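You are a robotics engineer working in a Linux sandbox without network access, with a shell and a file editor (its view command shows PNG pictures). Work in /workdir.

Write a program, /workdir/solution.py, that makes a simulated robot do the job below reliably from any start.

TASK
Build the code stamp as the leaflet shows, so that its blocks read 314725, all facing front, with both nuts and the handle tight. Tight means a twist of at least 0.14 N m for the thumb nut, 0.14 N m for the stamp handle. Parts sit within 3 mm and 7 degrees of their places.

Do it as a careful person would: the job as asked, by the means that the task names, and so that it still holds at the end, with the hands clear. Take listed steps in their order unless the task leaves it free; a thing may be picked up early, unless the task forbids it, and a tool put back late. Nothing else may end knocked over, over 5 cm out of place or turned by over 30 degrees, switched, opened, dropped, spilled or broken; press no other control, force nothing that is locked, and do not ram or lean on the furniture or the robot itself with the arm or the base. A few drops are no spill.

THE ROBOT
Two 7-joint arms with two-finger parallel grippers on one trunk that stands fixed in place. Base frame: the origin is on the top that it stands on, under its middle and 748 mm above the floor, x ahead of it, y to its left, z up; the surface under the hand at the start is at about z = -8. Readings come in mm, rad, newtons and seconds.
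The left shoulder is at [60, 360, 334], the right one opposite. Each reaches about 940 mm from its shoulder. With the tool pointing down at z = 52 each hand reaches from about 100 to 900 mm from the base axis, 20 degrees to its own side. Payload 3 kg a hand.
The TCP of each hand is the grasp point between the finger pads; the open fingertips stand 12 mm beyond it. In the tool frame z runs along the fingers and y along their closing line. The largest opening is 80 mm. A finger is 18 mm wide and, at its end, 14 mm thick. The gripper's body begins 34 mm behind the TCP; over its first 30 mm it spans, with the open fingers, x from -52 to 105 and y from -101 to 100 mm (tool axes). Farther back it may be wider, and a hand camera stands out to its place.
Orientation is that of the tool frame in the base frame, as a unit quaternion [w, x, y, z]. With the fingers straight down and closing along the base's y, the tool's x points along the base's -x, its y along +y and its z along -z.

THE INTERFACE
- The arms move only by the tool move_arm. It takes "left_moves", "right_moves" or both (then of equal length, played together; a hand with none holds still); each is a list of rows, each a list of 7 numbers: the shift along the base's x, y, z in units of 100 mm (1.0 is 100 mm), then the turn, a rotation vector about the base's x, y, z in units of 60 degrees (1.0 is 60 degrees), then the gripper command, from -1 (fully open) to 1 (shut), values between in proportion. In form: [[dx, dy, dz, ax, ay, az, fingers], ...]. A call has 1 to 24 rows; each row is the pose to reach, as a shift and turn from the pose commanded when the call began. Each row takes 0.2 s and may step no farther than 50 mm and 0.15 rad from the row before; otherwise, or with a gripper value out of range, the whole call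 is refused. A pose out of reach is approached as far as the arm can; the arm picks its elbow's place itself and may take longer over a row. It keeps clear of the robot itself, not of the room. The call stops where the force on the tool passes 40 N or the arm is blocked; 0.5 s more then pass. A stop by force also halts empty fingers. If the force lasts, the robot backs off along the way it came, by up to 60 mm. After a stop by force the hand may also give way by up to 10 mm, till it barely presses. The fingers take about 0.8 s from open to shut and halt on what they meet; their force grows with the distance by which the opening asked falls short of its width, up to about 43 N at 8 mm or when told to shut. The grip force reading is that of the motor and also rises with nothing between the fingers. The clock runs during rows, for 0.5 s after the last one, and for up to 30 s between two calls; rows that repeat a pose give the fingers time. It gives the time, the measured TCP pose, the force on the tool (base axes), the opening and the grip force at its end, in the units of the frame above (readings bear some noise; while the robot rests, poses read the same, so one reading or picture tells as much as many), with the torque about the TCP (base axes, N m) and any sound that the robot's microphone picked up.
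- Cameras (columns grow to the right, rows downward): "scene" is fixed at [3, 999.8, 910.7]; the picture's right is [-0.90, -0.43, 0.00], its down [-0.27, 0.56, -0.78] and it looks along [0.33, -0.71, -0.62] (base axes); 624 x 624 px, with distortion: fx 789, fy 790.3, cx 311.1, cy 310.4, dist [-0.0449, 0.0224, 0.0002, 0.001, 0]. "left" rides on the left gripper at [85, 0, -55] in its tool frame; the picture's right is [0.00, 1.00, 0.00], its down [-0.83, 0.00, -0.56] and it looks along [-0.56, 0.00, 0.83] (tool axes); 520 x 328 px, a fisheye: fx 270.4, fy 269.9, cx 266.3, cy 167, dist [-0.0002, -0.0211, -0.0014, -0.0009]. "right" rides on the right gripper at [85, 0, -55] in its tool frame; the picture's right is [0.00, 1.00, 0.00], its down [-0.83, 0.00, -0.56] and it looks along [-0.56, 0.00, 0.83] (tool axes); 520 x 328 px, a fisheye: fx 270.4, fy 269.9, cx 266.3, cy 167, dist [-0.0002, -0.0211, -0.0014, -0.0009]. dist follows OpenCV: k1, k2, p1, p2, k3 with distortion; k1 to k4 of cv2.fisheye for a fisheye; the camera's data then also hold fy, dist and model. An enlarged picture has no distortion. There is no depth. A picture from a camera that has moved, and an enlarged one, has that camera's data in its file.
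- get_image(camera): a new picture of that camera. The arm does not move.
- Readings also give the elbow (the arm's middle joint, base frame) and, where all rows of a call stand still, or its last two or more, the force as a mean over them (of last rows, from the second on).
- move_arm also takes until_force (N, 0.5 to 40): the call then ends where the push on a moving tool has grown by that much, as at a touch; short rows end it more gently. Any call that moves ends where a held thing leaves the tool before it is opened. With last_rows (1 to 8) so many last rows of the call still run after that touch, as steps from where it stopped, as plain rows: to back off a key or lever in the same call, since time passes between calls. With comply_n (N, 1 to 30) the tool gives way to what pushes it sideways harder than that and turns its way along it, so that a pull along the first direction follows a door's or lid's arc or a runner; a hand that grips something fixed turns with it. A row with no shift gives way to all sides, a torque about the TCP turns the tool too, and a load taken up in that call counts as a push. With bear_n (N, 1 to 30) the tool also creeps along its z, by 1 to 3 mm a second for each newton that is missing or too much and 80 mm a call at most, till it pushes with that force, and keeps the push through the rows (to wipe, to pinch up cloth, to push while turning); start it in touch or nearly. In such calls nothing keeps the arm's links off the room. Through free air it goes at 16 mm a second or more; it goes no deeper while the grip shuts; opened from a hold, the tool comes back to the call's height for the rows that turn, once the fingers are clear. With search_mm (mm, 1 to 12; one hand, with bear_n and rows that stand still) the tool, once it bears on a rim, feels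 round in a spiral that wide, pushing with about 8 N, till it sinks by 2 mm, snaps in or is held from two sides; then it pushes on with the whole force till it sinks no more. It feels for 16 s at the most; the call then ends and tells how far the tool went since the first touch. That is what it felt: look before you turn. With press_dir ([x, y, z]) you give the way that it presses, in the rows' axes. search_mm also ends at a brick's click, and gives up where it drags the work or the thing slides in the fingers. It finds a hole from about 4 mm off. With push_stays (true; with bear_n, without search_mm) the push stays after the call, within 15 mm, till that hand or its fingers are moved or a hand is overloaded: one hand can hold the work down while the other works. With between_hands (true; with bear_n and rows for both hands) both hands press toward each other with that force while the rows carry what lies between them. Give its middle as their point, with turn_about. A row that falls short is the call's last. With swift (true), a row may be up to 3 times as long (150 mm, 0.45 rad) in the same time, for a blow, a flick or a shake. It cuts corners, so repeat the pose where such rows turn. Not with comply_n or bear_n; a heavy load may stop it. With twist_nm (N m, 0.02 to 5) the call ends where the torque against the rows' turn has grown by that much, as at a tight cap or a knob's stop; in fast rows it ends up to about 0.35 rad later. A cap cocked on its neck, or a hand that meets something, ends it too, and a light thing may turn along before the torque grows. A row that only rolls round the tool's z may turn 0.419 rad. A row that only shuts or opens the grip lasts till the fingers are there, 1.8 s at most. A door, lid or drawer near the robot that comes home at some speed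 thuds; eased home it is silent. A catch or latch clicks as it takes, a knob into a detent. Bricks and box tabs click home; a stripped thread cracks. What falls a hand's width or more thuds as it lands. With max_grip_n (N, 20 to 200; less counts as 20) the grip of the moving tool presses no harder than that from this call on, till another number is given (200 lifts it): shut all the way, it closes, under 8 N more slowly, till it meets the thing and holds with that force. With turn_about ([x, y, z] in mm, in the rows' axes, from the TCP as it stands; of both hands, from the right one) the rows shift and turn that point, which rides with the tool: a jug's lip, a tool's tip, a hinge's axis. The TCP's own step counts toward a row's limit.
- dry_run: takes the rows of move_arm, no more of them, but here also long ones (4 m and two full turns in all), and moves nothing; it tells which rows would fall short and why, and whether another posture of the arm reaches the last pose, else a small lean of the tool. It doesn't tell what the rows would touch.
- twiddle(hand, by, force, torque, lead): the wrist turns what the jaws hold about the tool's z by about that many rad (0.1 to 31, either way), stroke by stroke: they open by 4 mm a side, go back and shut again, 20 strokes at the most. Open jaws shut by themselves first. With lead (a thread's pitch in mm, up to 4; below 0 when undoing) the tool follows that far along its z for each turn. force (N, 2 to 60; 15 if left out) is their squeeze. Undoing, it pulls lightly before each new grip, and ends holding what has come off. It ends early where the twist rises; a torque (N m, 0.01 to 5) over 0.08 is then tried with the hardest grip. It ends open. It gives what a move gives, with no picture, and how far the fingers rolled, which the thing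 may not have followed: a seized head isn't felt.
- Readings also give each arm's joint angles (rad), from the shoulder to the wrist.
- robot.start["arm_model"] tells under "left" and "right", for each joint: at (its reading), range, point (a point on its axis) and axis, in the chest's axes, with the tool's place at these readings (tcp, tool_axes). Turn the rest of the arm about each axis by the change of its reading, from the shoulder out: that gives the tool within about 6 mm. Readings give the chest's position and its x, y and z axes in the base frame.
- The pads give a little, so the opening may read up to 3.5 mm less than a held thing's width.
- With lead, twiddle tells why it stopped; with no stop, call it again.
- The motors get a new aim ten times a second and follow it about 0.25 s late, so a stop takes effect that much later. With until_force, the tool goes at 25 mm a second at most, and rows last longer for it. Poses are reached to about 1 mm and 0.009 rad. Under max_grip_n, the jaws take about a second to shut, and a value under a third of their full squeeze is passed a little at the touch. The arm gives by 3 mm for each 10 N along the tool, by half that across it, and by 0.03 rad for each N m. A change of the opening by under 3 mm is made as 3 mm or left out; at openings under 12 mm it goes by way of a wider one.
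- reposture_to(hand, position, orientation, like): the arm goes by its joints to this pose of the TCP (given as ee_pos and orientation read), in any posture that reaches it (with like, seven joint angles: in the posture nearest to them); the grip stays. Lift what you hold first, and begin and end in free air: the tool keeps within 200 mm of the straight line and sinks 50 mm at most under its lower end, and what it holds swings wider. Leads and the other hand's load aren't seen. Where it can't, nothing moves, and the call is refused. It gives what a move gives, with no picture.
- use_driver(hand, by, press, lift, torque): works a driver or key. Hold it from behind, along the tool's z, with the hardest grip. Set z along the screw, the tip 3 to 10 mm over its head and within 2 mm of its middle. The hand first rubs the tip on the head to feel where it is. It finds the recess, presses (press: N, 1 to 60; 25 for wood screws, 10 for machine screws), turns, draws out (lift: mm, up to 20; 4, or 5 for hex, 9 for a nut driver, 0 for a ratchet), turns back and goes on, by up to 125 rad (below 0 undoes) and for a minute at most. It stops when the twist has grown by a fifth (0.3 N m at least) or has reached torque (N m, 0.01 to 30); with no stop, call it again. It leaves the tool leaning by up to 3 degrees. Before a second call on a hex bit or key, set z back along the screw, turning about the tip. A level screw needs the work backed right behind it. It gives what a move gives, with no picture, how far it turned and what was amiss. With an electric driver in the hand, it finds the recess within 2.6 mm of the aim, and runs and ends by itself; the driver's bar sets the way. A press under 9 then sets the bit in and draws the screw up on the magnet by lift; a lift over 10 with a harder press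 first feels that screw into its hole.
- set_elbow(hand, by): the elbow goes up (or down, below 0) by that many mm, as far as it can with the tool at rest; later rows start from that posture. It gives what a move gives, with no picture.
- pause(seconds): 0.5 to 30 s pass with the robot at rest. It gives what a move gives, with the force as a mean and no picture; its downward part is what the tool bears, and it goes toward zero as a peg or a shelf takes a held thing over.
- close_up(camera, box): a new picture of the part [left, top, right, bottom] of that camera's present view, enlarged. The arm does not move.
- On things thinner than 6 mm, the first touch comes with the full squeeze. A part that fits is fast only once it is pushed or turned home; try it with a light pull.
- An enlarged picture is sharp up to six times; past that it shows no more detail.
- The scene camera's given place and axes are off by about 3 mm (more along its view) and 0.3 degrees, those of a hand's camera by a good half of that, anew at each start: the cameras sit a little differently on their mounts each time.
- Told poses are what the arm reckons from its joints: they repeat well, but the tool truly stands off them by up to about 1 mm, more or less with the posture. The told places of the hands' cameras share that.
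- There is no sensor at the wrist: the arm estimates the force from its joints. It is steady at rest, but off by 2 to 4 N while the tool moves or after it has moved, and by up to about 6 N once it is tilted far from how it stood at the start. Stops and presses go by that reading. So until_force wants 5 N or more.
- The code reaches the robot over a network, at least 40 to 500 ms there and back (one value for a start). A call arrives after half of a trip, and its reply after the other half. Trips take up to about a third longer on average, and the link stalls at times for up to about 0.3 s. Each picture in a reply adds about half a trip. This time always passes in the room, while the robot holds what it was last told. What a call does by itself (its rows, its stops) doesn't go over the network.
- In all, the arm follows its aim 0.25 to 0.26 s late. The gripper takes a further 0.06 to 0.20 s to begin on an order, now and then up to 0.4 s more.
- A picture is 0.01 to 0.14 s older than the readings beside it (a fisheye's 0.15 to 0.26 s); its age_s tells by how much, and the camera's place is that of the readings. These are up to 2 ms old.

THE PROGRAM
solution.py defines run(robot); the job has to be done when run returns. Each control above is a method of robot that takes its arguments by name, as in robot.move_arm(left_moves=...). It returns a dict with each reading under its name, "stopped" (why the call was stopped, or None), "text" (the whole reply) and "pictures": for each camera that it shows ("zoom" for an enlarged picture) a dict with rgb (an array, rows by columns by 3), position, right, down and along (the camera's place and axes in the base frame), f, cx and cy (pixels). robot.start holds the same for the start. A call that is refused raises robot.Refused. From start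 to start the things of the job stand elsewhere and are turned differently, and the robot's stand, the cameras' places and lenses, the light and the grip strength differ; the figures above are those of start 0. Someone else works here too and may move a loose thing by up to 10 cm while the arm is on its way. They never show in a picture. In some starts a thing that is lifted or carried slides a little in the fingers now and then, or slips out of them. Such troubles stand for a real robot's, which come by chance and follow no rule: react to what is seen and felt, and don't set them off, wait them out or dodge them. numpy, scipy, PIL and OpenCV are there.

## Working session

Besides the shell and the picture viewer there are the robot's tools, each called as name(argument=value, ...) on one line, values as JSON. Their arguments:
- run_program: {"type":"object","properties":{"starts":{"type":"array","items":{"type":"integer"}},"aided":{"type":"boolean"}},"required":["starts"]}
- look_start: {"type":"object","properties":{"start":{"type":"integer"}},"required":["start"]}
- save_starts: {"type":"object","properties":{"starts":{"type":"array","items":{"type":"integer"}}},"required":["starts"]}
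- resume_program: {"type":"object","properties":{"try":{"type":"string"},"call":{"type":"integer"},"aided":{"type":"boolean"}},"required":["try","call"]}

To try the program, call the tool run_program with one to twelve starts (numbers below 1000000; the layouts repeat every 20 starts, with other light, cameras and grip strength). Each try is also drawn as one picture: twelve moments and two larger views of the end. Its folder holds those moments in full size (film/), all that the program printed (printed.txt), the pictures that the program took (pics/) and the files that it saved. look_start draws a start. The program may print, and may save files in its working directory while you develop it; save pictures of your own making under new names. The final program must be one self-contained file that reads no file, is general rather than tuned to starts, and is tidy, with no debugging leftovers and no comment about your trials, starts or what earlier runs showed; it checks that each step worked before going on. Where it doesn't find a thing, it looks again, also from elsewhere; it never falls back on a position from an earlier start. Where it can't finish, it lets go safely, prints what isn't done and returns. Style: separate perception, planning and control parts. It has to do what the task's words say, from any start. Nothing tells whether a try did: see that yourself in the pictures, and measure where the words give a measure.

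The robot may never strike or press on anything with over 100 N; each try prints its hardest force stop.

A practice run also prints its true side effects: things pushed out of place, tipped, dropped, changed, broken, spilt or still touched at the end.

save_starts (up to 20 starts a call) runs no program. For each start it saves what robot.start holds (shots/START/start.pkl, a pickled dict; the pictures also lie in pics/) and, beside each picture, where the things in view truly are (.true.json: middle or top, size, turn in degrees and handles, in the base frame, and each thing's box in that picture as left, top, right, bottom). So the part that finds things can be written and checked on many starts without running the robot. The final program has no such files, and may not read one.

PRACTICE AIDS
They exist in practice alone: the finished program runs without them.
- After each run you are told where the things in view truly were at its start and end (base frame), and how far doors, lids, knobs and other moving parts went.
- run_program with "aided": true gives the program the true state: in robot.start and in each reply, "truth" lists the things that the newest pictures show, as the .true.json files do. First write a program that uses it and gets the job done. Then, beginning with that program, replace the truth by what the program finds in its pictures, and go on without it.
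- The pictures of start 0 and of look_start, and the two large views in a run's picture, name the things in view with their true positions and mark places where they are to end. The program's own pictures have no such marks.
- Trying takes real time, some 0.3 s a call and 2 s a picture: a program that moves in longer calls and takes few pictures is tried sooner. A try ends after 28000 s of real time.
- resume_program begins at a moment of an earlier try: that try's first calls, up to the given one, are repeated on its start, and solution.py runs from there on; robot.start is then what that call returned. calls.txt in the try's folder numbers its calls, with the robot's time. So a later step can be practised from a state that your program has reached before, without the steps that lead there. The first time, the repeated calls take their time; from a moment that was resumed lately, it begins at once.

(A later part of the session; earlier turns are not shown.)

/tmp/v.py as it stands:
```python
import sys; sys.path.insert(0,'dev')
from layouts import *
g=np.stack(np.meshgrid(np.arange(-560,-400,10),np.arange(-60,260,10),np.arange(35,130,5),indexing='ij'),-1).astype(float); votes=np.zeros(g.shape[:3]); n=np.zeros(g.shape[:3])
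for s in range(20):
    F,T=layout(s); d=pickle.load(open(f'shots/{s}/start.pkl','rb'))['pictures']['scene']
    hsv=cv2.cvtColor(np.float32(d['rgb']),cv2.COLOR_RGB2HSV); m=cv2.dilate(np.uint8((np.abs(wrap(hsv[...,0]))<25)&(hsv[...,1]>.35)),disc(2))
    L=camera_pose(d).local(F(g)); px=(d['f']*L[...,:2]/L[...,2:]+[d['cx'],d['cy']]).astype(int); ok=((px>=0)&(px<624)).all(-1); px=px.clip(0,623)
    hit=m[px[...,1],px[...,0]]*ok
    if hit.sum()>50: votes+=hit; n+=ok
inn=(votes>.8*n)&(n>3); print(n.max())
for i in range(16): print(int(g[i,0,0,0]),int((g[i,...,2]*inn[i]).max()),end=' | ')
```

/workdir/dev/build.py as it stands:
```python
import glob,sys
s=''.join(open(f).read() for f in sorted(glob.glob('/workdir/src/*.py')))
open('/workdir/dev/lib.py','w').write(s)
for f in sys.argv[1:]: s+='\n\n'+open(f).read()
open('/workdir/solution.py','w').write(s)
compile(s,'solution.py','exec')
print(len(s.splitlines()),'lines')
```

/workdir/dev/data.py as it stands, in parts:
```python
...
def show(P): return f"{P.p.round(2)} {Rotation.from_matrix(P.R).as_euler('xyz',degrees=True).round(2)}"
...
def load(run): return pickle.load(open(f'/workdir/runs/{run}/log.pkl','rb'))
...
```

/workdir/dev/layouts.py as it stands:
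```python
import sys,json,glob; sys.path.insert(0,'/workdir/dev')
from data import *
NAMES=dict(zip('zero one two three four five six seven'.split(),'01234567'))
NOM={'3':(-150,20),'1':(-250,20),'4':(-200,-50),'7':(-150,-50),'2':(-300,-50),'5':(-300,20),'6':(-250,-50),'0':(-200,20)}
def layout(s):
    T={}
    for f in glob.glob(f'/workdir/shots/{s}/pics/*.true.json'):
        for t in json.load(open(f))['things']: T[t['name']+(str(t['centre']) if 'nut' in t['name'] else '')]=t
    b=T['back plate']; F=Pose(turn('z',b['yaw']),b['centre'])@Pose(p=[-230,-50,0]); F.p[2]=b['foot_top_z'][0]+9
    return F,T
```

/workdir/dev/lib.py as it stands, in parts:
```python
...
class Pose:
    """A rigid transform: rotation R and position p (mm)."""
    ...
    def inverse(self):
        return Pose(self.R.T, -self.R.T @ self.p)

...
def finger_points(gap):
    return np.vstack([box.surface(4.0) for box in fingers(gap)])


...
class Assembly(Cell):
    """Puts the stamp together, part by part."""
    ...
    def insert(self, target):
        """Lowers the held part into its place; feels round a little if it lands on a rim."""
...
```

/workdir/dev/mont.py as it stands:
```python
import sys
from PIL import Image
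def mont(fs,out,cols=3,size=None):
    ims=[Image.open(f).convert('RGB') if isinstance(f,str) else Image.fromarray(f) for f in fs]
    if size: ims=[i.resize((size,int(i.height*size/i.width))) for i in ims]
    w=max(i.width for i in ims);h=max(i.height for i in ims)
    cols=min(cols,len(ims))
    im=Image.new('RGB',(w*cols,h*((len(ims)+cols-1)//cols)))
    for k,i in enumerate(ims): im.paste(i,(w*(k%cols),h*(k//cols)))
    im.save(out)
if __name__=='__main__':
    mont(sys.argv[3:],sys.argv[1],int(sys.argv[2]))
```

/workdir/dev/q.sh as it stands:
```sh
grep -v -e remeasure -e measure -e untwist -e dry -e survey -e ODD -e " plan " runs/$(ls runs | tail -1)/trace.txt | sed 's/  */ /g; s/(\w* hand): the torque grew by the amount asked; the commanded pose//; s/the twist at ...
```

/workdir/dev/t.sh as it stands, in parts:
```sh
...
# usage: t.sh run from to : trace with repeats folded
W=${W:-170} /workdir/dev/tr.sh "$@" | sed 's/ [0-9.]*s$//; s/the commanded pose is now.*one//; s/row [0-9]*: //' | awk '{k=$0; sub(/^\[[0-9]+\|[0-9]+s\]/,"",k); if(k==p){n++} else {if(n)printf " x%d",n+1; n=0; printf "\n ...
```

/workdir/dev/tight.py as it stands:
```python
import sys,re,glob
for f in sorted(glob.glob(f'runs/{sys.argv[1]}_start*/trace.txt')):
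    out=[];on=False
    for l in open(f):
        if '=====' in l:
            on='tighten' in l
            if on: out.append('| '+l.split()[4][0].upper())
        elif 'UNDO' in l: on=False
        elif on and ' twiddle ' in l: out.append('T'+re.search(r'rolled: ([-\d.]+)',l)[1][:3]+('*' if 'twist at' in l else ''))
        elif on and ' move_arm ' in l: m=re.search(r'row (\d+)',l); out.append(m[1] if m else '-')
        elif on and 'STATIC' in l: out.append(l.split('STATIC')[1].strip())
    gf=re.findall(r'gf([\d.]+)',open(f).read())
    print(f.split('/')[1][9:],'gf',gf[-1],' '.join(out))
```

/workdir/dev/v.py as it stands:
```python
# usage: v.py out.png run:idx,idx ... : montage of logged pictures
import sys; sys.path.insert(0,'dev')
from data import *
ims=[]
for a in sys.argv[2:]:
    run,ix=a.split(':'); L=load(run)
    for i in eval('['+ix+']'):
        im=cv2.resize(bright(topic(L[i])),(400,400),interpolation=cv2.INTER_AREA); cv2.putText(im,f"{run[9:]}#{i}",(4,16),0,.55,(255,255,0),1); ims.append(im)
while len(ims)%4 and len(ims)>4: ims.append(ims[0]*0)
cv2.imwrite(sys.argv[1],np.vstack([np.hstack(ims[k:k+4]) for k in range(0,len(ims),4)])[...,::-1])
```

```bash
cd /workdir && cat > /tmp/o.py <<'E'
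MAXSET=12
_p3=Assembly.persist
def p3(self,step,*parts):
    if parts and step.__name__=='install' and parts[0].name in ('block 7','handle'): self.frame_in_doubt=True
    return _p3(self,step,*parts)
Assembly.persist=p3
E
python3 dev/build.py dev/trace.py /tmp/o.py
```

```text
2346 lines
```

run_program(starts=[19,1054,1028,1020,1015,1006,1012,1041,1019,1003])

```text
start 19: the program ran to its end; ended at 1448 s after 694 calls; force stops 0; side effects: none; picture: runs/046_start19/film.png
truly, at the start (base frame, mm): number one block middle [377.0, 167.0, 23.0], turned -98.0 degrees; number two block middle [315.0, 226.0, 23.0], turned -98.0 degrees; number three block middle [363.0, 68.0, 23.0], turned -98.0 degrees; number four block middle [301.0, 127.0, 23.0], turned -98.0 degrees; number five block middle [384.0, 217.0, 23.0], turned -98.0 degrees; number seven block middle [294.0, 78.0, 23.0], turned -98.0 degrees; back plate middle [340.0, -312.0, 27.0], turned -98.0 degrees; thumb nut middle [260.0, -230.0, 15.0], turned -98.0 degrees; thumb nut middle [266.0, -311.0, 15.0], turned -95.0 degrees; leaflet middle [619.0, -120.0, 128.0], turned -98.0 degrees; number zero block middle [370.0, 118.0, 23.0], turned -98.0 degrees; number six block middle [308.0, 177.0, 23.0], turned -98.0 degrees; red t-shirt middle [479.0, 414.0, 32.0], its own corners (two of the hem, then the upper outer ends) [[413.0, 430.0, 1.0], [473.0, 415.0, 1.0], [500.0, 320.0, 2.0], [432.0, 483.0, 0.0]], the middle of its top edge [577.0, 376.0, 1.0], 19% lying open; returns basket middle [487.0, 404.0, 28.0], turned -98.0 degrees; stamp kit board middle [352.0, -82.0, 9.0], turned -98.0 degrees; stamp frame middle [322.0, -78.0, 36.0], turned -98.0 degrees
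truly, at the end (base frame, mm): number one block middle [326.0, -48.0, 25.0], turned -98.0 degrees; number two block middle [318.0, -107.0, 25.0], turned -99.0 degrees; number three block middle [329.0, -28.0, 25.0], turned -99.0 degrees; number four block middle [324.0, -68.0, 25.0], turned -98.0 degrees; number five block middle [315.0, -128.0, 25.0], turned -98.0 degrees; number seven block middle [321.0, -88.0, 25.0], turned -98.0 degrees; back plate middle [322.0, -78.0, 51.0], turned -99.0 degrees; thumb nut middle [312.0, -151.0, 57.0], turned 47.0 degrees; thumb nut middle [333.0, -5.0, 57.0], turned 113.0 degrees; stamp handle middle [322.0, -78.0, 85.0], turned -19.0 degrees
Trying to install the back plate: it isn't between the fingers
The stamp is built and reads 314725.

start 1054: the program ran to its end; ended at 1812 s after 845 calls; force stops 0; side effects: none; picture: runs/046_start1054/film.png
truly, at the start (base frame, mm): number one block middle [305.0, 212.0, 24.0], turned -84.0 degrees; number two block middle [230.0, 253.0, 24.0], turned -84.0 degrees; number three block middle [316.0, 112.0, 24.0], turned -84.0 degrees; number four block middle [241.0, 154.0, 24.0], turned -84.0 degrees; number five block middle [299.0, 261.0, 24.0], turned -84.0 degrees; number seven block middle [246.0, 104.0, 24.0], turned -84.0 degrees; back plate middle [388.0, -262.0, 27.0], turned -84.0 degrees; thumb nut middle [291.0, -203.0, 15.0], turned -84.0 degrees; thumb nut middle [298.0, -262.0, 15.0], turned -84.0 degrees; stamp handle middle [306.0, -337.0, 43.0], turned -84.0 degrees; leaflet middle [611.0, -6.0, 129.0], turned -84.0 degrees; number zero block middle [310.0, 162.0, 24.0], turned -84.0 degrees; number six block middle [235.0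, 204.0, 24.0], turned -84.0 degrees; stamp kit board middle [343.0, -36.0, 10.0], turned -84.0 degrees; stamp frame middle [313.0, -39.0, 36.0], turned -84.0 degrees
truly, at the end (base frame, mm): number one block middle [309.0, -9.0, 26.0], turned -84.0 degrees; number two block middle [316.0, -69.0, 26.0], turned -84.0 degrees; number three block middle [307.0, 11.0, 26.0], turned -84.0 degrees; number four block middle [312.0, -29.0, 26.0], turned -84.0 degrees; number five block middle [318.0, -89.0, 26.0], turned -84.0 degrees; number seven block middle [314.0, -48.0, 26.0], turned -84.0 degrees; back plate middle [313.0, -39.0, 51.0], turned -84.0 degrees; thumb nut middle [321.0, -112.0, 57.0], turned 63.0 degrees; thumb nut middle [305.0, 35.0, 57.0], turned 1.0 degrees; stamp handle middle [313.0, -39.0, 85.0], turned -68.0 degrees
Trying to install the left thumb nut: it isn't where it was
Trying to install the left thumb nut: it isn't where it was
Trying to install the left thumb nut: it isn't where it was
Trying to install the left thumb nut: it isn't where it was
Trying to install the left thumb nut: it isn't where it was
Trying to install the left thumb nut: it isn't where it was
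Trying to install the left thumb nut: it isn't where it was
Trying to install the left thumb nut: it isn't where it was
The stamp is built and reads 314725.

start 1028: the program ran to its end; ended at 2200 s after 1108 calls; force stops 0; side effects: none; picture: runs/046_start1028/film.png
truly, at the start (base frame, mm): number one block middle [279.0, 231.0, 20.0], turned -90.0 degrees; number two block middle [210.0, 281.0, 20.0], turned -90.0 degrees; number three block middle [279.0, 131.0, 20.0], turned -90.0 degrees; number four block middle [209.0, 181.0, 20.0], turned -90.0 degrees; number five block middle [280.0, 281.0, 20.0], turned -90.0 degrees; number seven block middle [209.0, 131.0, 20.0], turned -90.0 degrees; back plate middle [306.0, -250.0, 24.0], turned -90.0 degrees; thumb nut middle [216.0, -179.0, 12.0], turned -90.0 degrees; thumb nut middle [216.0, -239.0, 12.0], turned -90.0 degrees; stamp handle middle [216.0, -314.0, 40.0], turned -90.0 degrees; leaflet middle [557.0, -21.0, 125.0], turned -90.0 degrees; stamp kit board middle [288.0, -20.0, 6.0], turned -90.0 degrees; stamp frame middle [258.0, -19.0, 33.0], turned -90.0 degrees; red t-shirt middle [347.0, 488.0, 29.0], its own corners (two of the hem, then the upper outer ends) [[280.0, 495.0, -3.0], [341.0, 488.0, -2.0], [381.0, 398.0, -1.0], [291.0, 551.0, -3.0]], the middle of its top edge [449.0, 464.0, -2.0], 19% lying open; returns basket middle [356.0, 480.0, 25.0], turned -90.0 degrees; number zero block middle [279.0, 181.0, 20.0], turned -90.0 degrees
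truly, at the end (base frame, mm): back plate middle [258.0, -19.0, 47.0], turned -91.0 degrees; thumb nut middle [257.0, -93.0, 53.0], turned 50.0 degrees; thumb nut middle [259.0, 55.0, 53.0], turned 76.0 degrees; stamp handle middle [258.0, -19.0, 82.0], turned -72.0 degrees
Trying to install the block 3: the right arm was stopped: stopped in row 7 (right hand): the held thing left the tool; the commanded pose is now the measured one
Trying to install the block 3: there is no clear way for the arm
Trying to install the left thumb nut: the left arm was stopped: stopped in row 4 (left hand): the held thing left the tool; the commanded pose is now the measured one
The stamp is built and reads 314725.

start 1020: the program ran to its end; ended at 1351 s after 654 calls; force stops 0; side effects: none; picture: runs/046_start1020/film.png
truly, at the start (base frame, mm): number one block middle [394.0, 313.0, 20.0], turned -101.0 degrees; number two block middle [336.0, 376.0, 20.0], turned -101.0 degrees; number three block middle [374.0, 215.0, 20.0], turned -101.0 degrees; number four block middle [316.0, 278.0, 20.0], turned -101.0 degrees; number five block middle [404.0, 362.0, 20.0], turned -101.0 degrees; number seven block middle [306.0, 229.0, 20.0], turned -101.0 degrees; back plate middle [328.0, -164.0, 24.0], turned -101.0 degrees; thumb nut middle [254.0, -77.0, 12.0], turned -101.0 degrees; thumb nut middle [242.0, -136.0, 12.0], turned -101.0 degrees; stamp handle middle [227.0, -209.0, 40.0], turned -101.0 degrees; leaflet middle [619.0, 12.0, 125.0], turned -101.0 degrees; number zero block middle [384.0, 264.0, 20.0], turned -101.0 degrees; number six block middle [326.0, 327.0, 20.0], turned -101.0 degrees; red t-shirt middle [511.0, 553.0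, 29.0], its own corners (two of the hem, then the upper outer ends) [[446.0, 572.0, -2.0], [504.0, 554.0, -2.0], [526.0, 458.0, -1.0], [467.0, 625.0, -3.0]], the middle of its top edge [606.0, 509.0, -2.0], 19% lying open; returns basket middle [518.0, 543.0, 25.0], turned -101.0 degrees; stamp kit board middle [354.0, 66.0, 6.0], turned -101.0 degrees
truly, at the end (base frame, mm): number one block middle [330.0, 101.0, 22.0], turned -102.0 degrees; number two block middle [318.0, 42.0, 22.0], turned -102.0 degrees; number three block middle [335.0, 121.0, 22.0], turned -102.0 degrees; number four block middle [327.0, 82.0, 22.0], turned -102.0 degrees; number five block middle [314.0, 23.0, 22.0], turned -102.0 degrees; number seven block middle [323.0, 62.0, 22.0], turned -102.0 degrees; back plate middle [325.0, 71.0, 48.0], turned -102.0 degrees; thumb nut middle [340.0, 144.0, 54.0], turned 74.0 degrees; thumb nut middle [310.0, 0.0, 54.0], turned 125.0 degrees; stamp handle middle [325.0, 71.0, 82.0], turned -48.0 degrees
The stamp is built and reads 314725.

start 1015: the program ran to its end; ended at 1882 s after 1047 calls; force stops 3, the hardest at 40 N; side effects: none; picture: runs/046_start1015/film.png
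truly, at the start (base frame, mm): number one block middle [386.0, 321.0, 23.0], turned -101.0 degrees; number two block middle [326.0, 383.0, 23.0], turned -101.0 degrees; number three block middle [367.0, 223.0, 23.0], turned -101.0 degrees; number four block middle [307.0, 285.0, 23.0], turned -101.0 degrees; number five block middle [395.0, 370.0, 23.0], turned -101.0 degrees; number seven block middle [298.0, 236.0, 23.0], turned -101.0 degrees; back plate middle [325.0, -156.0, 26.0], turned -101.0 degrees; thumb nut middle [249.0, -70.0, 14.0], turned -101.0 degrees; thumb nut middle [238.0, -129.0, 14.0], turned -101.0 degrees; stamp handle middle [281.0, -205.0, 23.0], turned -12.0 degrees; leaflet middle [613.0, 23.0, 127.0], turned -101.0 degrees; red t-shirt middle [499.0, 562.0, 31.0], its own corners (two of the hem, then the upper outer ends) [[434.0, 581.0, 0.0], [493.0, 563.0, 0.0], [516.0, 467.0, 2.0], [455.0, 634.0, 0.0]], the middle of its top edge [595.0, 520.0, 0.0], 19% lying open; returns basket middle [506.0, 552.0, 27.0], turned -101.0 degrees; stamp frame middle [319.0, 79.0, 35.0], turned -101.0 degrees; stamp kit board middle [348.0, 73.0, 9.0], turned -101.0 degrees; number six block middle [317.0, 334.0, 23.0], turned -101.0 degrees
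truly, at the end (base frame, mm): number one block middle [324.0, 109.0, 25.0], turned -101.0 degrees; number two block middle [313.0, 50.0, 25.0], turned -101.0 degrees; number three block middle [328.0, 129.0, 25.0], turned -101.0 degrees; number four block middle [321.0, 89.0, 25.0], turned -102.0 degrees; number five block middle [309.0, 30.0, 25.0], turned -101.0 degrees; number seven block middle [317.0, 69.0, 25.0], turned -101.0 degrees; back plate middle [319.0, 79.0, 50.0], turned -102.0 degrees; thumb nut middle [333.0, 152.0, 56.0], turned 98.0 degrees; thumb nut middle [304.0, 7.0, 56.0], turned 88.0 degrees; stamp handle middle [362.0, -92.0, 42.0], turned 36.0 degrees; stamp kit board middle [348.0, 74.0, 9.0], turned -101.0 degrees; stamp frame middle [319.0, 79.0, 35.0], turned -101.0 degrees; leaflet middle [613.0, 23.0, 127.0], turned -101.0 degrees; number zero block middle [376.0, 272.0, 23.0], turned -101.0 degrees; number six block middle [317.0, 334.0, 23.0], turned -101.0 degrees
Trying to install the handle: the fingers met something on the way down
Trying to install the handle: the fingers met something on the way down
Trying to install the handle: the fingers met something on the way down
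Trying to install the handle: the fingers met something on the way down
Trying to install the handle: the fingers met something on the way down
Trying to install the handle: the fingers met something on the way down
Trying to install the handle: the fingers met something on the way down
Trying to install the handle: the fingers met something on the way down
Trying to install the handle: the fingers met something on the way down
Trying to install the handle: the fingers met something on the way down
Trying to install the handle: the fingers met something on the way down
Trying to install the handle: the fingers met something on the way down
Trying to install the handle: the fingers met something on the way down
dev stop

start 1006: the program ran to its end; ended at 2408 s after 1300 calls; force stops 0; side effects: none; picture: runs/046_start1006/film.png
truly, at the start (base frame, mm): number one block middle [314.0, 232.0, 24.0], turned -90.0 degrees; number two block middle [244.0, 281.0, 24.0], turned -90.0 degrees; number three block middle [314.0, 132.0, 24.0], turned -90.0 degrees; number four block middle [244.0, 181.0, 24.0], turned -90.0 degrees; number five block middle [314.0, 282.0, 24.0], turned -90.0 degrees; number seven block middle [244.0, 131.0, 24.0], turned -90.0 degrees; back plate middle [345.0, -248.0, 27.0], turned -90.0 degrees; thumb nut middle [255.0, -179.0, 15.0], turned -90.0 degrees; thumb nut middle [259.0, -225.0, 15.0], turned 26.0 degrees; stamp handle middle [275.0, -330.0, 24.0], turned 64.0 degrees; leaflet middle [590.0, -37.0, 128.0], turned -89.0 degrees; red t-shirt middle [379.0, 490.0, 32.0], its own corners (two of the hem, then the upper outer ends) [[312.0, 496.0, 1.0], [373.0, 490.0, 1.0], [414.0, 400.0, 3.0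], [322.0, 552.0, 1.0]], the middle of its top edge [482.0, 467.0, 1.0], 19% lying open; returns basket middle [388.0, 482.0, 28.0], turned -90.0 degrees; number zero block middle [314.0, 182.0, 24.0], turned -90.0 degrees; number six block middle [244.0, 231.0, 24.0], turned -90.0 degrees; stamp kit board middle [324.0, -18.0, 10.0], turned -90.0 degrees
truly, at the end (base frame, mm): number one block middle [293.0, 11.0, 26.0], turned -90.0 degrees; number three block middle [293.0, 31.0, 26.0], turned -90.0 degrees; number four block middle [293.0, -9.0, 26.0], turned -90.0 degrees; number five block middle [294.0, -69.0, 26.0], turned -90.0 degrees; number seven block middle [294.0, -29.0, 26.0], turned -90.0 degrees; back plate middle [294.0, -19.0, 51.0], turned -90.0 degrees; thumb nut middle [294.0, -93.0, 57.0], turned 3.0 degrees; thumb nut middle [294.0, 55.0, 57.0], turned -74.0 degrees; stamp handle middle [363.0, 13.0, 43.0], turned -48.0 degrees
Trying to install the handle: it doesn't go into its place
Trying to install the handle: it isn't seen on its thread
Trying to install the handle: it doesn't go into its place
Trying to install the handle: it isn't seen on its thread
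Trying to install the handle: the fingers met something on the way down
Trying to install the handle: the fingers met something on the way down
Trying to install the handle: the fingers met something on the way down
Trying to install the handle: the fingers met something on the way down
Trying to install the handle: the fingers met something on the way down
Trying to install the handle: it doesn't go into its place
Trying to install the handle: it doesn't go into its place
Stopped: all attempts to install the handle failed.
Not done: the handle isn't fitted.

start 1012: the program ran to its end; ended at 1532 s after 679 calls; force stops 0; side effects: none; picture: runs/046_start1012/film.png
truly, at the start (base frame, mm): number one block middle [278.0, 161.0, 26.0], turned -85.0 degrees; number two block middle [204.0, 204.0, 26.0], turned -85.0 degrees; number three block middle [288.0, 61.0, 26.0], turned -85.0 degrees; number four block middle [213.0, 104.0, 26.0], turned -85.0 degrees; number five block middle [274.0, 210.0, 26.0], turned -85.0 degrees; number seven block middle [218.0, 54.0, 26.0], turned -85.0 degrees; back plate middle [353.0, -314.0, 29.0], turned -85.0 degrees; thumb nut middle [257.0, -253.0, 17.0], turned -85.0 degrees; thumb nut middle [270.0, -318.0, 17.0], turned 121.0 degrees; stamp handle middle [270.0, -388.0, 45.0], turned -85.0 degrees; leaflet middle [574.0, -40.0, 130.0], turned -84.0 degrees; number zero block middle [283.0, 111.0, 26.0], turned -85.0 degrees; stamp kit board middle [312.0, -87.0, 12.0], turned -85.0 degrees; stamp frame middle [282.0, -90.0, 38.0], turned -85.0 degrees; number six block middle [209.0, 154.0, 26.0], turned -85.0 degrees
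truly, at the end (base frame, mm): number one block middle [279.0, -60.0, 28.0], turned -85.0 degrees; number two block middle [285.0, -120.0, 28.0], turned -85.0 degrees; number three block middle [277.0, -40.0, 28.0], turned -85.0 degrees; number four block middle [281.0, -80.0, 28.0], turned -84.0 degrees; number five block middle [287.0, -140.0, 28.0], turned -85.0 degrees; number seven block middle [283.0, -100.0, 28.0], turned -85.0 degrees; back plate middle [282.0, -90.0, 53.0], turned -85.0 degrees; thumb nut middle [288.0, -164.0, 59.0], turned 136.0 degrees; thumb nut middle [275.0, -16.0, 59.0], turned -30.0 degrees; stamp handle middle [282.0, -90.0, 87.0], turned -46.0 degrees
The stamp is built and reads 314725.

start 1041: the program ran to its end; ended at 1495 s after 684 calls; force stops 0; side effects: none; picture: runs/046_start1041/film.png
truly, at the start (base frame, mm): number one block middle [402.0, 236.0, 28.0], turned -99.0 degrees; number two block middle [341.0, 297.0, 28.0], turned -99.0 degrees; number three block middle [385.0, 137.0, 28.0], turned -99.0 degrees; number four block middle [324.0, 198.0, 28.0], turned -99.0 degrees; number five block middle [410.0, 285.0, 28.0], turned -99.0 degrees; number seven block middle [316.0, 149.0, 28.0], turned -99.0 degrees; back plate middle [352.0, -242.0, 31.0], turned -99.0 degrees; thumb nut middle [275.0, -159.0, 19.0], turned -99.0 degrees; thumb nut middle [265.0, -218.0, 19.0], turned -99.0 degrees; stamp handle middle [301.0, -305.0, 28.0], turned 3.0 degrees; leaflet middle [636.0, -57.0, 132.0], turned -99.0 degrees; number zero block middle [393.0, 187.0, 28.0], turned -99.0 degrees; number six block middle [333.0, 248.0, 28.0], turned -99.0 degrees; red t-shirt middle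 [510.0, 480.0, 36.0], its own corners (two of the hem, then the upper outer ends) [[444.0, 497.0, 5.0], [503.0, 481.0, 5.0], [529.0, 385.0, 7.0], [464.0, 551.0, 5.0]], the middle of its top edge [607.0, 440.0, 5.0], 19% lying open; returns basket middle [517.0, 470.0, 32.0], turned -99.0 degrees; stamp kit board middle [370.0, -12.0, 14.0], turned -99.0 degrees
truly, at the end (base frame, mm): number one block middle [346.0, 22.0, 30.0], turned -100.0 degrees; number two block middle [335.0, -37.0, 30.0], turned -100.0 degrees; number three block middle [349.0, 43.0, 30.0], turned -99.0 degrees; number four block middle [342.0, 3.0, 30.0], turned -100.0 degrees; number five block middle [332.0, -56.0, 30.0], turned -99.0 degrees; number seven block middle [339.0, -17.0, 30.0], turned -100.0 degrees; back plate middle [341.0, -7.0, 55.0], turned -100.0 degrees; thumb nut middle [353.0, 66.0, 61.0], turned 100.0 degrees; thumb nut middle [328.0, -80.0, 61.0], turned 44.0 degrees; stamp handle middle [341.0, -7.0, 89.0], turned 99.0 degrees
The stamp is built and reads 314725.

start 1019: the program ran to its end; ended at 1594 s after 697 calls; force stops 0; side effects: none; picture: runs/046_start1019/film.png
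truly, at the start (base frame, mm): number one block middle [377.0, 167.0, 23.0], turned -98.0 degrees; number two block middle [315.0, 227.0, 23.0], turned -98.0 degrees; number three block middle [363.0, 68.0, 23.0], turned -98.0 degrees; number four block middle [301.0, 128.0, 23.0], turned -98.0 degrees; number five block middle [384.0, 217.0, 23.0], turned -98.0 degrees; number seven block middle [294.0, 78.0, 23.0], turned -98.0 degrees; back plate middle [340.0, -312.0, 27.0], turned -98.0 degrees; thumb nut middle [260.0, -230.0, 15.0], turned -98.0 degrees; thumb nut middle [266.0, -311.0, 15.0], turned -95.0 degrees; stamp handle middle [242.0, -364.0, 43.0], turned -98.0 degrees; leaflet middle [619.0, -119.0, 128.0], turned -98.0 degrees; number zero block middle [370.0, 118.0, 23.0], turned -98.0 degrees; number six block middle [308.0, 177.0, 23.0], turned -98.0 degrees; red t-shirt middle [479.0, 414.0, 32.0], its own corners (two of the hem, then the upper outer ends) [[413.0, 430.0, 1.0], [473.0, 415.0, 1.0], [500.0, 320.0, 2.0], [431.0, 483.0, 0.0]], the middle of its top edge [577.0, 376.0, 1.0], 19% lying open; returns basket middle [487.0, 404.0, 28.0], turned -98.0 degrees; stamp kit board middle [352.0, -82.0, 9.0], turned -98.0 degrees
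truly, at the end (base frame, mm): number one block middle [326.0, -48.0, 25.0], turned -98.0 degrees; number two block middle [318.0, -107.0, 25.0], turned -98.0 degrees; number three block middle [329.0, -28.0, 25.0], turned -98.0 degrees; number four block middle [323.0, -67.0, 25.0], turned -99.0 degrees; number five block middle [315.0, -127.0, 25.0], turned -98.0 degrees; number seven block middle [321.0, -88.0, 25.0], turned -99.0 degrees; back plate middle [323.0, -77.0, 51.0], turned -98.0 degrees; thumb nut middle [333.0, -4.0, 57.0], turned 110.0 degrees; thumb nut middle [312.0, -151.0, 57.0], turned 48.0 degrees; stamp handle middle [323.0, -77.0, 85.0], turned -70.0 degrees
Trying to install the right thumb nut: the left arm was stopped: stopped in row 4 (left hand): the held thing left the tool; the commanded pose is now the measured one
The stamp is built and reads 314725.

start 1003: the program ran to its end; ended at 1578 s after 660 calls; force stops 0; side effects: none; picture: runs/046_start1003/film.png
truly, at the start (base frame, mm): number one block middle [392.0, 309.0, 19.0], turned -101.0 degrees; number two block middle [333.0, 372.0, 19.0], turned -101.0 degrees; number three block middle [373.0, 211.0, 19.0], turned -101.0 degrees; number four block middle [314.0, 274.0, 19.0], turned -101.0 degrees; number five block middle [402.0, 358.0, 19.0], turned -101.0 degrees; number seven block middle [304.0, 225.0, 19.0], turned -101.0 degrees; back plate middle [329.0, -167.0, 22.0], turned -101.0 degrees; thumb nut middle [254.0, -81.0, 10.0], turned -101.0 degrees; thumb nut middle [243.0, -140.0, 10.0], turned -101.0 degrees; stamp handle middle [246.0, -223.0, 19.0], turned -101.0 degrees; leaflet middle [613.0, 11.0, 123.0], turned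 -101.0 degrees; red t-shirt middle [507.0, 550.0, 27.0], its own corners (two of the hem, then the upper outer ends) [[442.0, 570.0, -4.0], [501.0, 551.0, -4.0], [523.0, 455.0, -2.0], [463.0, 622.0, -4.0]], the middle of its top edge [603.0, 507.0, -4.0], 19% lying open; returns basket middle [514.0, 540.0, 23.0], turned -101.0 degrees; number six block middle [324.0, 323.0, 19.0], turned -101.0 degrees; number zero block middle [383.0, 260.0, 19.0], turned -101.0 degrees; stamp kit board middle [354.0, 62.0, 5.0], turned -101.0 degrees
truly, at the end (base frame, mm): number one block middle [330.0, 98.0, 21.0], turned -101.0 degrees; number two block middle [319.0, 39.0, 21.0], turned -101.0 degrees; number three block middle [334.0, 117.0, 21.0], turned -101.0 degrees; number four block middle [326.0, 78.0, 21.0], turned -101.0 degrees; number five block middle [315.0, 19.0, 21.0], turned -102.0 degrees; number seven block middle [322.0, 58.0, 21.0], turned -101.0 degrees; back plate middle [324.0, 67.0, 46.0], turned -102.0 degrees; thumb nut middle [339.0, 140.0, 52.0], turned 89.0 degrees; thumb nut middle [310.0, -5.0, 52.0], turned 84.0 degrees; stamp handle middle [324.0, 67.0, 80.0], turned -102.0 degrees
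The stamp is built and reads 314725.
```

```bash
cd /workdir; for s in 1015 1006; do echo "--- $s"; awk '/===== 14 /,0' runs/046_start$s/trace.txt | sed 's/  */ /g; s/ [0-9.]*s$//' | grep -v -e dry -e untwist -e survey -e ODD | cut -c1-175 | head -24; done
```

```text
--- 1015
[563|1200s] ===== 14 install handle
[572|1209s] measure_stamp#95 [ 1.4 -0.4 -0. ][-0. 0. -0.6] q0.80
[592|1262s] measure#98 handle [250.9 11.8 -5.7][84.6 -0.1 96.9] q0.79
[594|1262s] plan left j[0.9 0.3] final=False cost4.0 w36+0 pick-95.0,[ 0. 39. 0.] place-105.0,[ -0. -45. 0.] target[ 90. 75. -19.][ 0.1 -0.1 86.5]
[599|1270s] remeasure#99 [251.7 11.9 -4.6][84.2 -0.2 96.8] d[ 0. -0.8 1.1] q0.80
[603|1273s] remeasure#100 [251.4 12.1 -4.2][85. -0.1 96.7] d[0.2 0.2 0.4] q0.78
[610|1286s] measure_held#101 d[-0. -1.2 -0.8][-0.2 0.4 -0. ] q0.84 gap34.3
[612|1291s] feel short 1.8 [ 0.1 -0.2 1.8] F[-0.6 2. 5.8] gap34.3 gf36.1
[631|1315s] measure#104 handle [119.2 76.1 -13.2][ -0.1 -0.1 -179.2] q0.02
[654|1346s] measure#109 handle [154.9 75.8 -11.4][ 8.2 0.1 -98.3] q0.23
[667|1364s] measure#112 handle [155.4 74.6 -12.7][ 8.5 0.1 -110.5] q0.22
[727|1453s] measure#120 handle [148.2 79. 52.7][169.2 -0.1 76.4] q0.78
[729|1453s] plan right j[0.4 0.3] final=False cost3.6 w36+0 pick65.0,[ -0. -19. 0.] place135.0,[ 0. 50. -0.] target[ 40.6 -109.4 9. ][ 99.8 -0.1 146.5]
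[734|1466s] remeasure#121 [148.4 79.2 52.5][169.8 0.2 76.4] d[ 0.1 -0.2 -0.2] q0.88
[735|1470s] SETBACK the fingers met something on the way down
[753|1491s] measure#124 handle [148.5 79.1 52.8][169.4 -0.1 76.3] q0.79
[755|1491s] plan right j[0.6 0.1] final=False cost3.6 w36+0 pick65.0,[ 0. -19. 0.] place135.0,[ 0. 50. -0.] target[ 40.6 -109.4 9. ][ 99.8 -0.1 146.5]
[760|1499s] remeasure#125 [148.5 79.4 52.5][169.9 0.2 76.4] d[ 0.2 -0. -0.3] q0.88
[761|1503s] SETBACK the fingers met something on the way down
[779|1524s] measure#128 handle [148.5 79.1 52.5][169.4 -0.1 75.3] q0.78
[781|1524s] plan right j[0.4 0.4] final=False cost3.6 w36+0 pick64.0,[ -0. -19. 0.] place135.0,[ 0. 50. -0.] target[ 40.6 -109.4 9. ][ 99.8 -0.1 146.5]
[786|1532s] remeasure#129 [148.7 79.4 52.6][170.2 0.1 75.4] d[ 0.3 -0.3 0.1] q0.88
[787|1536s] SETBACK the fingers met something on the way down
[805|1558s] measure#132 handle [151. 78.4 52.3][172. -0.1 75.7] q0.83
--- 1006
[561|1215s] ===== 14 install handle
[574|1231s] measure_stamp#99 [-7.9 -8. -0. ][ 0. 0. -0.5] q0.56
[587|1276s] measure#102 handle [289.5 7.6 -5.8][84.3 -0.1 65.8] q0.75
[589|1276s] plan left j[ 1.4 -0.2] final=False cost2.1 w36+0 pick-115.0,[ 0. -16. -0.] place-85.0,[ 0. -16. 0.] target[84.6 71.4 -6.1][83.8 -0.1 95.8]
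[594|1288s] remeasure#103 [288.8 7.4 -4.8][84.2 0.1 65.8] d[-0.2 0.7 1. ] q0.88
[598|1292s] remeasure#104 [288.9 7.6 -4.8][84.2 -0.2 65.9] d[ 0.2 -0.1 -0.1] q0.89
[605|1307s] measure_held#105 d[ 0. -1.1 -0. ][-0.3 -0.3 -0. ] q0.90 gap34.4
[607|1312s] feel short 1.1 [ 0.5 -0.1 1. ] F[-0.1 -0.5 2.6] gap34.4 gf32.4
[622|1334s] measure#108 handle [84.9 73. -4.8][84.3 -0.1 95.8] q0.80
[624|1334s] plan left j[0.8 0.2] final=False cost1.8 w36+0 pick-84.0,[ 0. 49. -0.] place-75.0,[ 0. -35. 0.] target[ -0. 75. -19.][ -0.1 -0.1 105.3]
[629|1343s] remeasure#109 [85.5 73.2 -5.3][84.6 -0.1 95.7] d[ 0.2 -0.7 -0.5] q0.82
[636|1358s] measure_held#110 d[-0.2 -0.5 0.8][0.2 0.2 0. ] q0.71 gap34.4
[638|1364s] feel short 1.9 [ 0.4 -0.4 1.8] F[-1.5 -1.4 1. ] gap34.4 gf32.4
[657|1392s] measure#113 handle [ 2.4 75.9 -18.2][ 0. -0.1 59.6] q0.84
[659|1392s] plan left j[0.6 0.3] final=True cost0.1 w36+0 pick-106.0,[ 0. 0. -0.] place-75.0,[-0. 0. 0.] target[ 0. -0. 23.][ 0. 0. 90.]
[664|1400s] remeasure#114 [ 2.1 76.1 -17.7][ 0.3 -0.3 60.1] d[0.2 0.3 0.5] q0.88
[671|1412s] measure_thread#115 q0.85
[671|1412s] measure_seat #115 [ 3. -1.8 -0. ][0. 0. 0.]
[675|1416s] measure_held#116 d[-0. 0. 0.4][ 0.4 -0.6 0. ] q0.72 gap34.4
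[677|1421s] feel short 14.2 [ 0.2 0. 14.2] F[-1.7 -1. 1.3] gap34.4 gf33.3
[680|1424s] measure_held#117 d[ 0.2 0.6 -0.5][ 0. -0.1 0. ] q0.73 gap34.4
[682|1430s] feel short 13.6 [-0. 0.4 13.6] F[0.2 0. 1.7] gap34.4 gf32.6
[685|1433s] measure_held#118 d[-0.2 -0.1 -0. ][ 0.1 -0.1 0. ] q0.72 gap34.4
[687|1438s] feel short 13.6 [ 0.2 -0.9 13.6] F[-3.7 1.2 0. ] gap34.4 gf33.5
```

```bash
cd /workdir && grep -h measure_stamp runs/046*/trace.txt | sed 's/  */ /g; s/^\S* measure_stamp//' | paste - -; python3 dev/v.py /tmp/a.png 046_start1015:100,101,102,104,119,120 046_start1006:98,99; sed -n 608,620p runs/046_start1015/calls.txt; awk '/===== 14 /,0' runs/046_start1015/trace.txt | grep -e ODD -e survey | head -5 | cut -c1-200; python3 dev/tight.py 046
```

```text
#34 [-0.1 0.1 -0.1][ 0. 0. -0.] q0.91 15.3s	#95 [ 0.5 -1. -0. ][ 0. 0. -0.5] q0.72 27.2s
#34 [0.4 0.3 0. ][ 0. -0. 0.1] q0.91 15.1s	#99 [-7.9 -8. -0. ][ 0. 0. -0.5] q0.56 27.1s
#34 [ 0.2 0.1 -0.1][-0. -0. -0.] q0.93 14.9s	#100 [ 0.3 0.3 -0. ][-0. -0. -0.2] q0.80 26.6s
#34 [ 0.4 0.1 -0. ][ 0. 0. -0.1] q0.91 14.9s	#95 [ 1.4 -0.4 -0. ][-0. 0. -0.6] q0.80 26.4s
#35 [ 0.2 -0.1 -0.1][-0. -0. -0.] q0.91 15.3s	#101 [-1.1 -0. -0. ][-0. 0. -0.4] q0.85 26.3s
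#34 [-0.3 -0.1 0. ][-0. 0. 0.] q0.92 15.1s	#98 [ 0.8 -0.3 0. ][-0. 0. -0.4] q0.91 27.0s
#79 [ 0.1 -0.4 -0.1][-0. -0. -0.1] q0.89 14.0s	#151 [ 0.2 -0.5 -0. ][-0. 0. -0.9] q0.76 27.3s
#34 [-0.3 0.1 -0. ][-0. -0. -0.] q0.87 15.0s	#96 [-0. -0.9 -0. ][ 0. 0. -0.4] q0.84 27.0s
#34 [ 0.3 -0. -0.1][-0. -0. 0.] q0.92 14.6s	#128 [ 0.1 -0.8 -0.1][ 0. 0. -0.8] q0.66 27.3s
#34 [-0.1 0. -0. ][-0. -0. 0.] q0.89 15.2s	#103 [-0.7 -1. -0. ][ 0. -0. -0.6] q0.85 26.2s
608 1285.2 s move_arm
609 1286.4 s pause
610 1286.5 s close_up
611 1289.3 s move_arm
612 1291.3 s move_arm
613 1292.4 s move_arm
614 1294.4 s move_arm
615 1295.7 s move_arm
616 1295.9 s dry_run
617 1298.4 s move_arm
618 1299.3 s set_elbow
619 1301.3 s reposture_to
620 1301.7 s dry_run
[584|1254s]  survey #96 [286.  20.] andle[287  16  -3]t85 1.2s
[623|1305s]  survey #102 [90. 75.] andle[90 75 17]t0 2.0s
[636|1324s]  survey #105 [  0 120]  1.7s
[641|1331s]  survey #106 [0 0]  1.3s
[646|1337s]  survey #107 [240 120] andle[154  77  17]t4 1.2s
1003 gf 30.0 | R T2.4* 3 3 <0.22> | L T4.3* 3 6 <0.30> | R 2 3 <0.27> | L 11 5 <0.28> | H T0.0* 3 4 <0.23>
1006 gf 32.3 | R T3.3* 2 3 <0.27> | L T2.6* 2 4 <0.31> | R 2 2 <0.41> | L 5 3 <0.33>
1012 gf 43.8 | R T7.9* 2 3 <0.36> | L T6.5* 8 14 <0.41> | R 3 3 <0.51> | L 2 - <0.18> | H T0.0* 2 3 <0.20>
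1015 gf 36.1 | R T10.* 2 - <0.10> <0.08> <0.08> <0.02> <0.08> <0.18> | L T4.3* 9 3 <0.34> | R 3 - <0.38> | L 2 10 <0.31>
1019 gf 20.3 | R T6.7* 12 13 <0.20> | L T3.3* 7 - <0.01> <-0.02> <0.08> <0.21> | R - - <0.20> | L 8 - <0.17> | H T0.0* 3 7 <0.12> <0.30>
1020 gf 23.4 | R T5.1* 3 10 <0.38> | L T4.3* 3 - <0.22> | R 6 - <0.01> <0.03> <0.16> | L 3 - <0.20> | H T0.0* 3 10 <0.25>
1028 gf 22.7 | R T2.6* 7 9 <0.34> | L T0.7* 7 - <0.01> <0.02> <0.19> | R 4 - <0.11> <-0.07> <-0.06> <0.14> <0.21> | L 7 - <0.01> <0.03> <0.17> | H T0.0* 3 4 <0.28>
1041 gf 20.4 | R T2.8* 9 - <0.02> <0.01> <0.00> <0.09> <0.21> | L T9.4 4 - <0.02> <-0.01> <0.13> <0.17> | R - - <-0.00> <0.15> <0.22> | L - - <0.17> | H T0.0* 3 - <0.20>
1054 gf 33.5 | R T4.8* 3 3 <0.32> | L T11.* 4 - <0.01> <0.07> <0.14> <0.14> <0.37> | R 3 - <0.27> | L 4 3 <0.32> | H T0.1* 3 3 <0.16> <0.33>
19 gf 34.9 | R T2.3* 3 3 <0.23> | L T2.2* 17 3 <0.40> | R 3 3 <0.46> | L 6 3 <0.42> | H T0.0* 3 3 <0.19>
```

View /tmp/a.png

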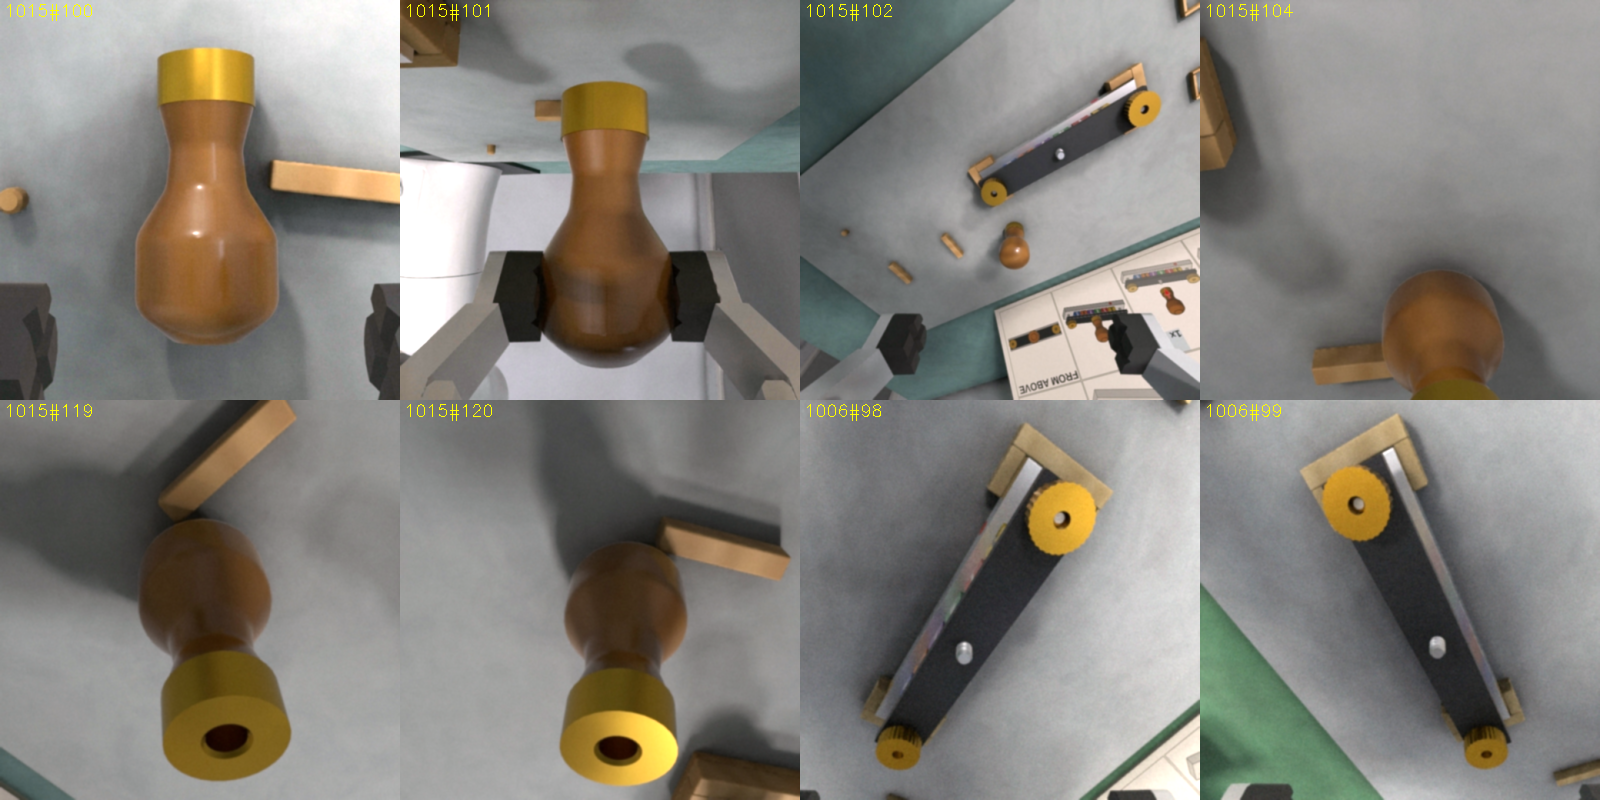

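```bash
cd /workdir && python3 - <<'E'
import sys; sys.path.insert(0,'dev')
from data import *
L=load('046_start1015')
for i in (102,103,104):
    F=Pose(*L[i]['frame']); T=F.inverse()@Pose(*L[i]['tool']); print(i,L[i]['side'],show(T),T(finger_points(80))[:,2].min().round(1))
E
awk '/===== 8 /,/===== 9 /' runs/046_start1054/trace.txt | sed 's/  */ /g; s/ [0-9.]*s$//' | grep -v -e dry -e untwist -e ODD -e SETB | cut -c1-150 | head -12; python3 dev/v.py /tmp/a.png 046_start1015:103 046_start1054:65,66,67
```

```text
102 left [ 51.2    5.38 210.94] [-179.81   -0.2  -119.63] 198.7
103 left [100.34  85.64  94.3 ] [ 179.75    0.22 -131.9 ] 82.0
104 left [105.15  73.04  94.27] [-179.98   -0.34  172.36] 82.2
[374|613s] ===== 8 install left thumb nut
[379|619s] survey #64 [219. -41.] b nut[219 -41 -12]t0 b nut[159 -40 -13]t0 andle[296 -40 15]t2
[387|631s] measure#66 left thumb nut [219.6 -40.2 -11.3][ -0. -0.1 134.3] q0.75
[389|631s] plan left j[0.9 0.4] final=True cost0.0 w26+0 pick-129.0,[0. 0. 0.] place-113.0,[-0. -0. 0.] target[-74. 0. 30.5][ 0. 0. 150.]
[394|639s] remeasure#67 [219.5 -40.5 -11.3][ 0.1 -0.4 134.2] d[-0.3 0.1 -0. ] q0.26
[404|653s] survey #68 [220. -40.] b nut[220 -40 -11]t0 b nut[159 -40 -13]t0 andle[296 -40 15]t2
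[412|665s] measure#70 left thumb nut [219.6 -40.4 -11.7][ -0. -0.1 109.2] q0.75
[414|665s] plan left j[1. 0.3] final=True cost0.0 w26+0 pick-124.0,[0. 0. 0.] place-113.0,[-0. -0. 0.] target[-74. 0. 30.5][ 0. 0. 120.]
[419|672s] remeasure#71 [219.6 -40.5 -11.2][ 0.1 -0.1 109.2] d[-0.1 -0.1 0.5] q0.26
[429|686s] survey #72 [220. -40.] b nut[220 -40 -12]t0 b nut[159 -41 -13]t0 andle[296 -40 15]t2
[437|699s] measure#74 left thumb nut [219.9 -40.4 -11.6][ -0.1 -0. 153.9] q0.76
[439|699s] plan left j[0.8 0.5] final=True cost0.0 w26+0 pick-125.0,[0. 0. 0.] place-98.0,[-0. -0. 0.] target[-74. 0. 30.5][ 0. 0. 180.]
```

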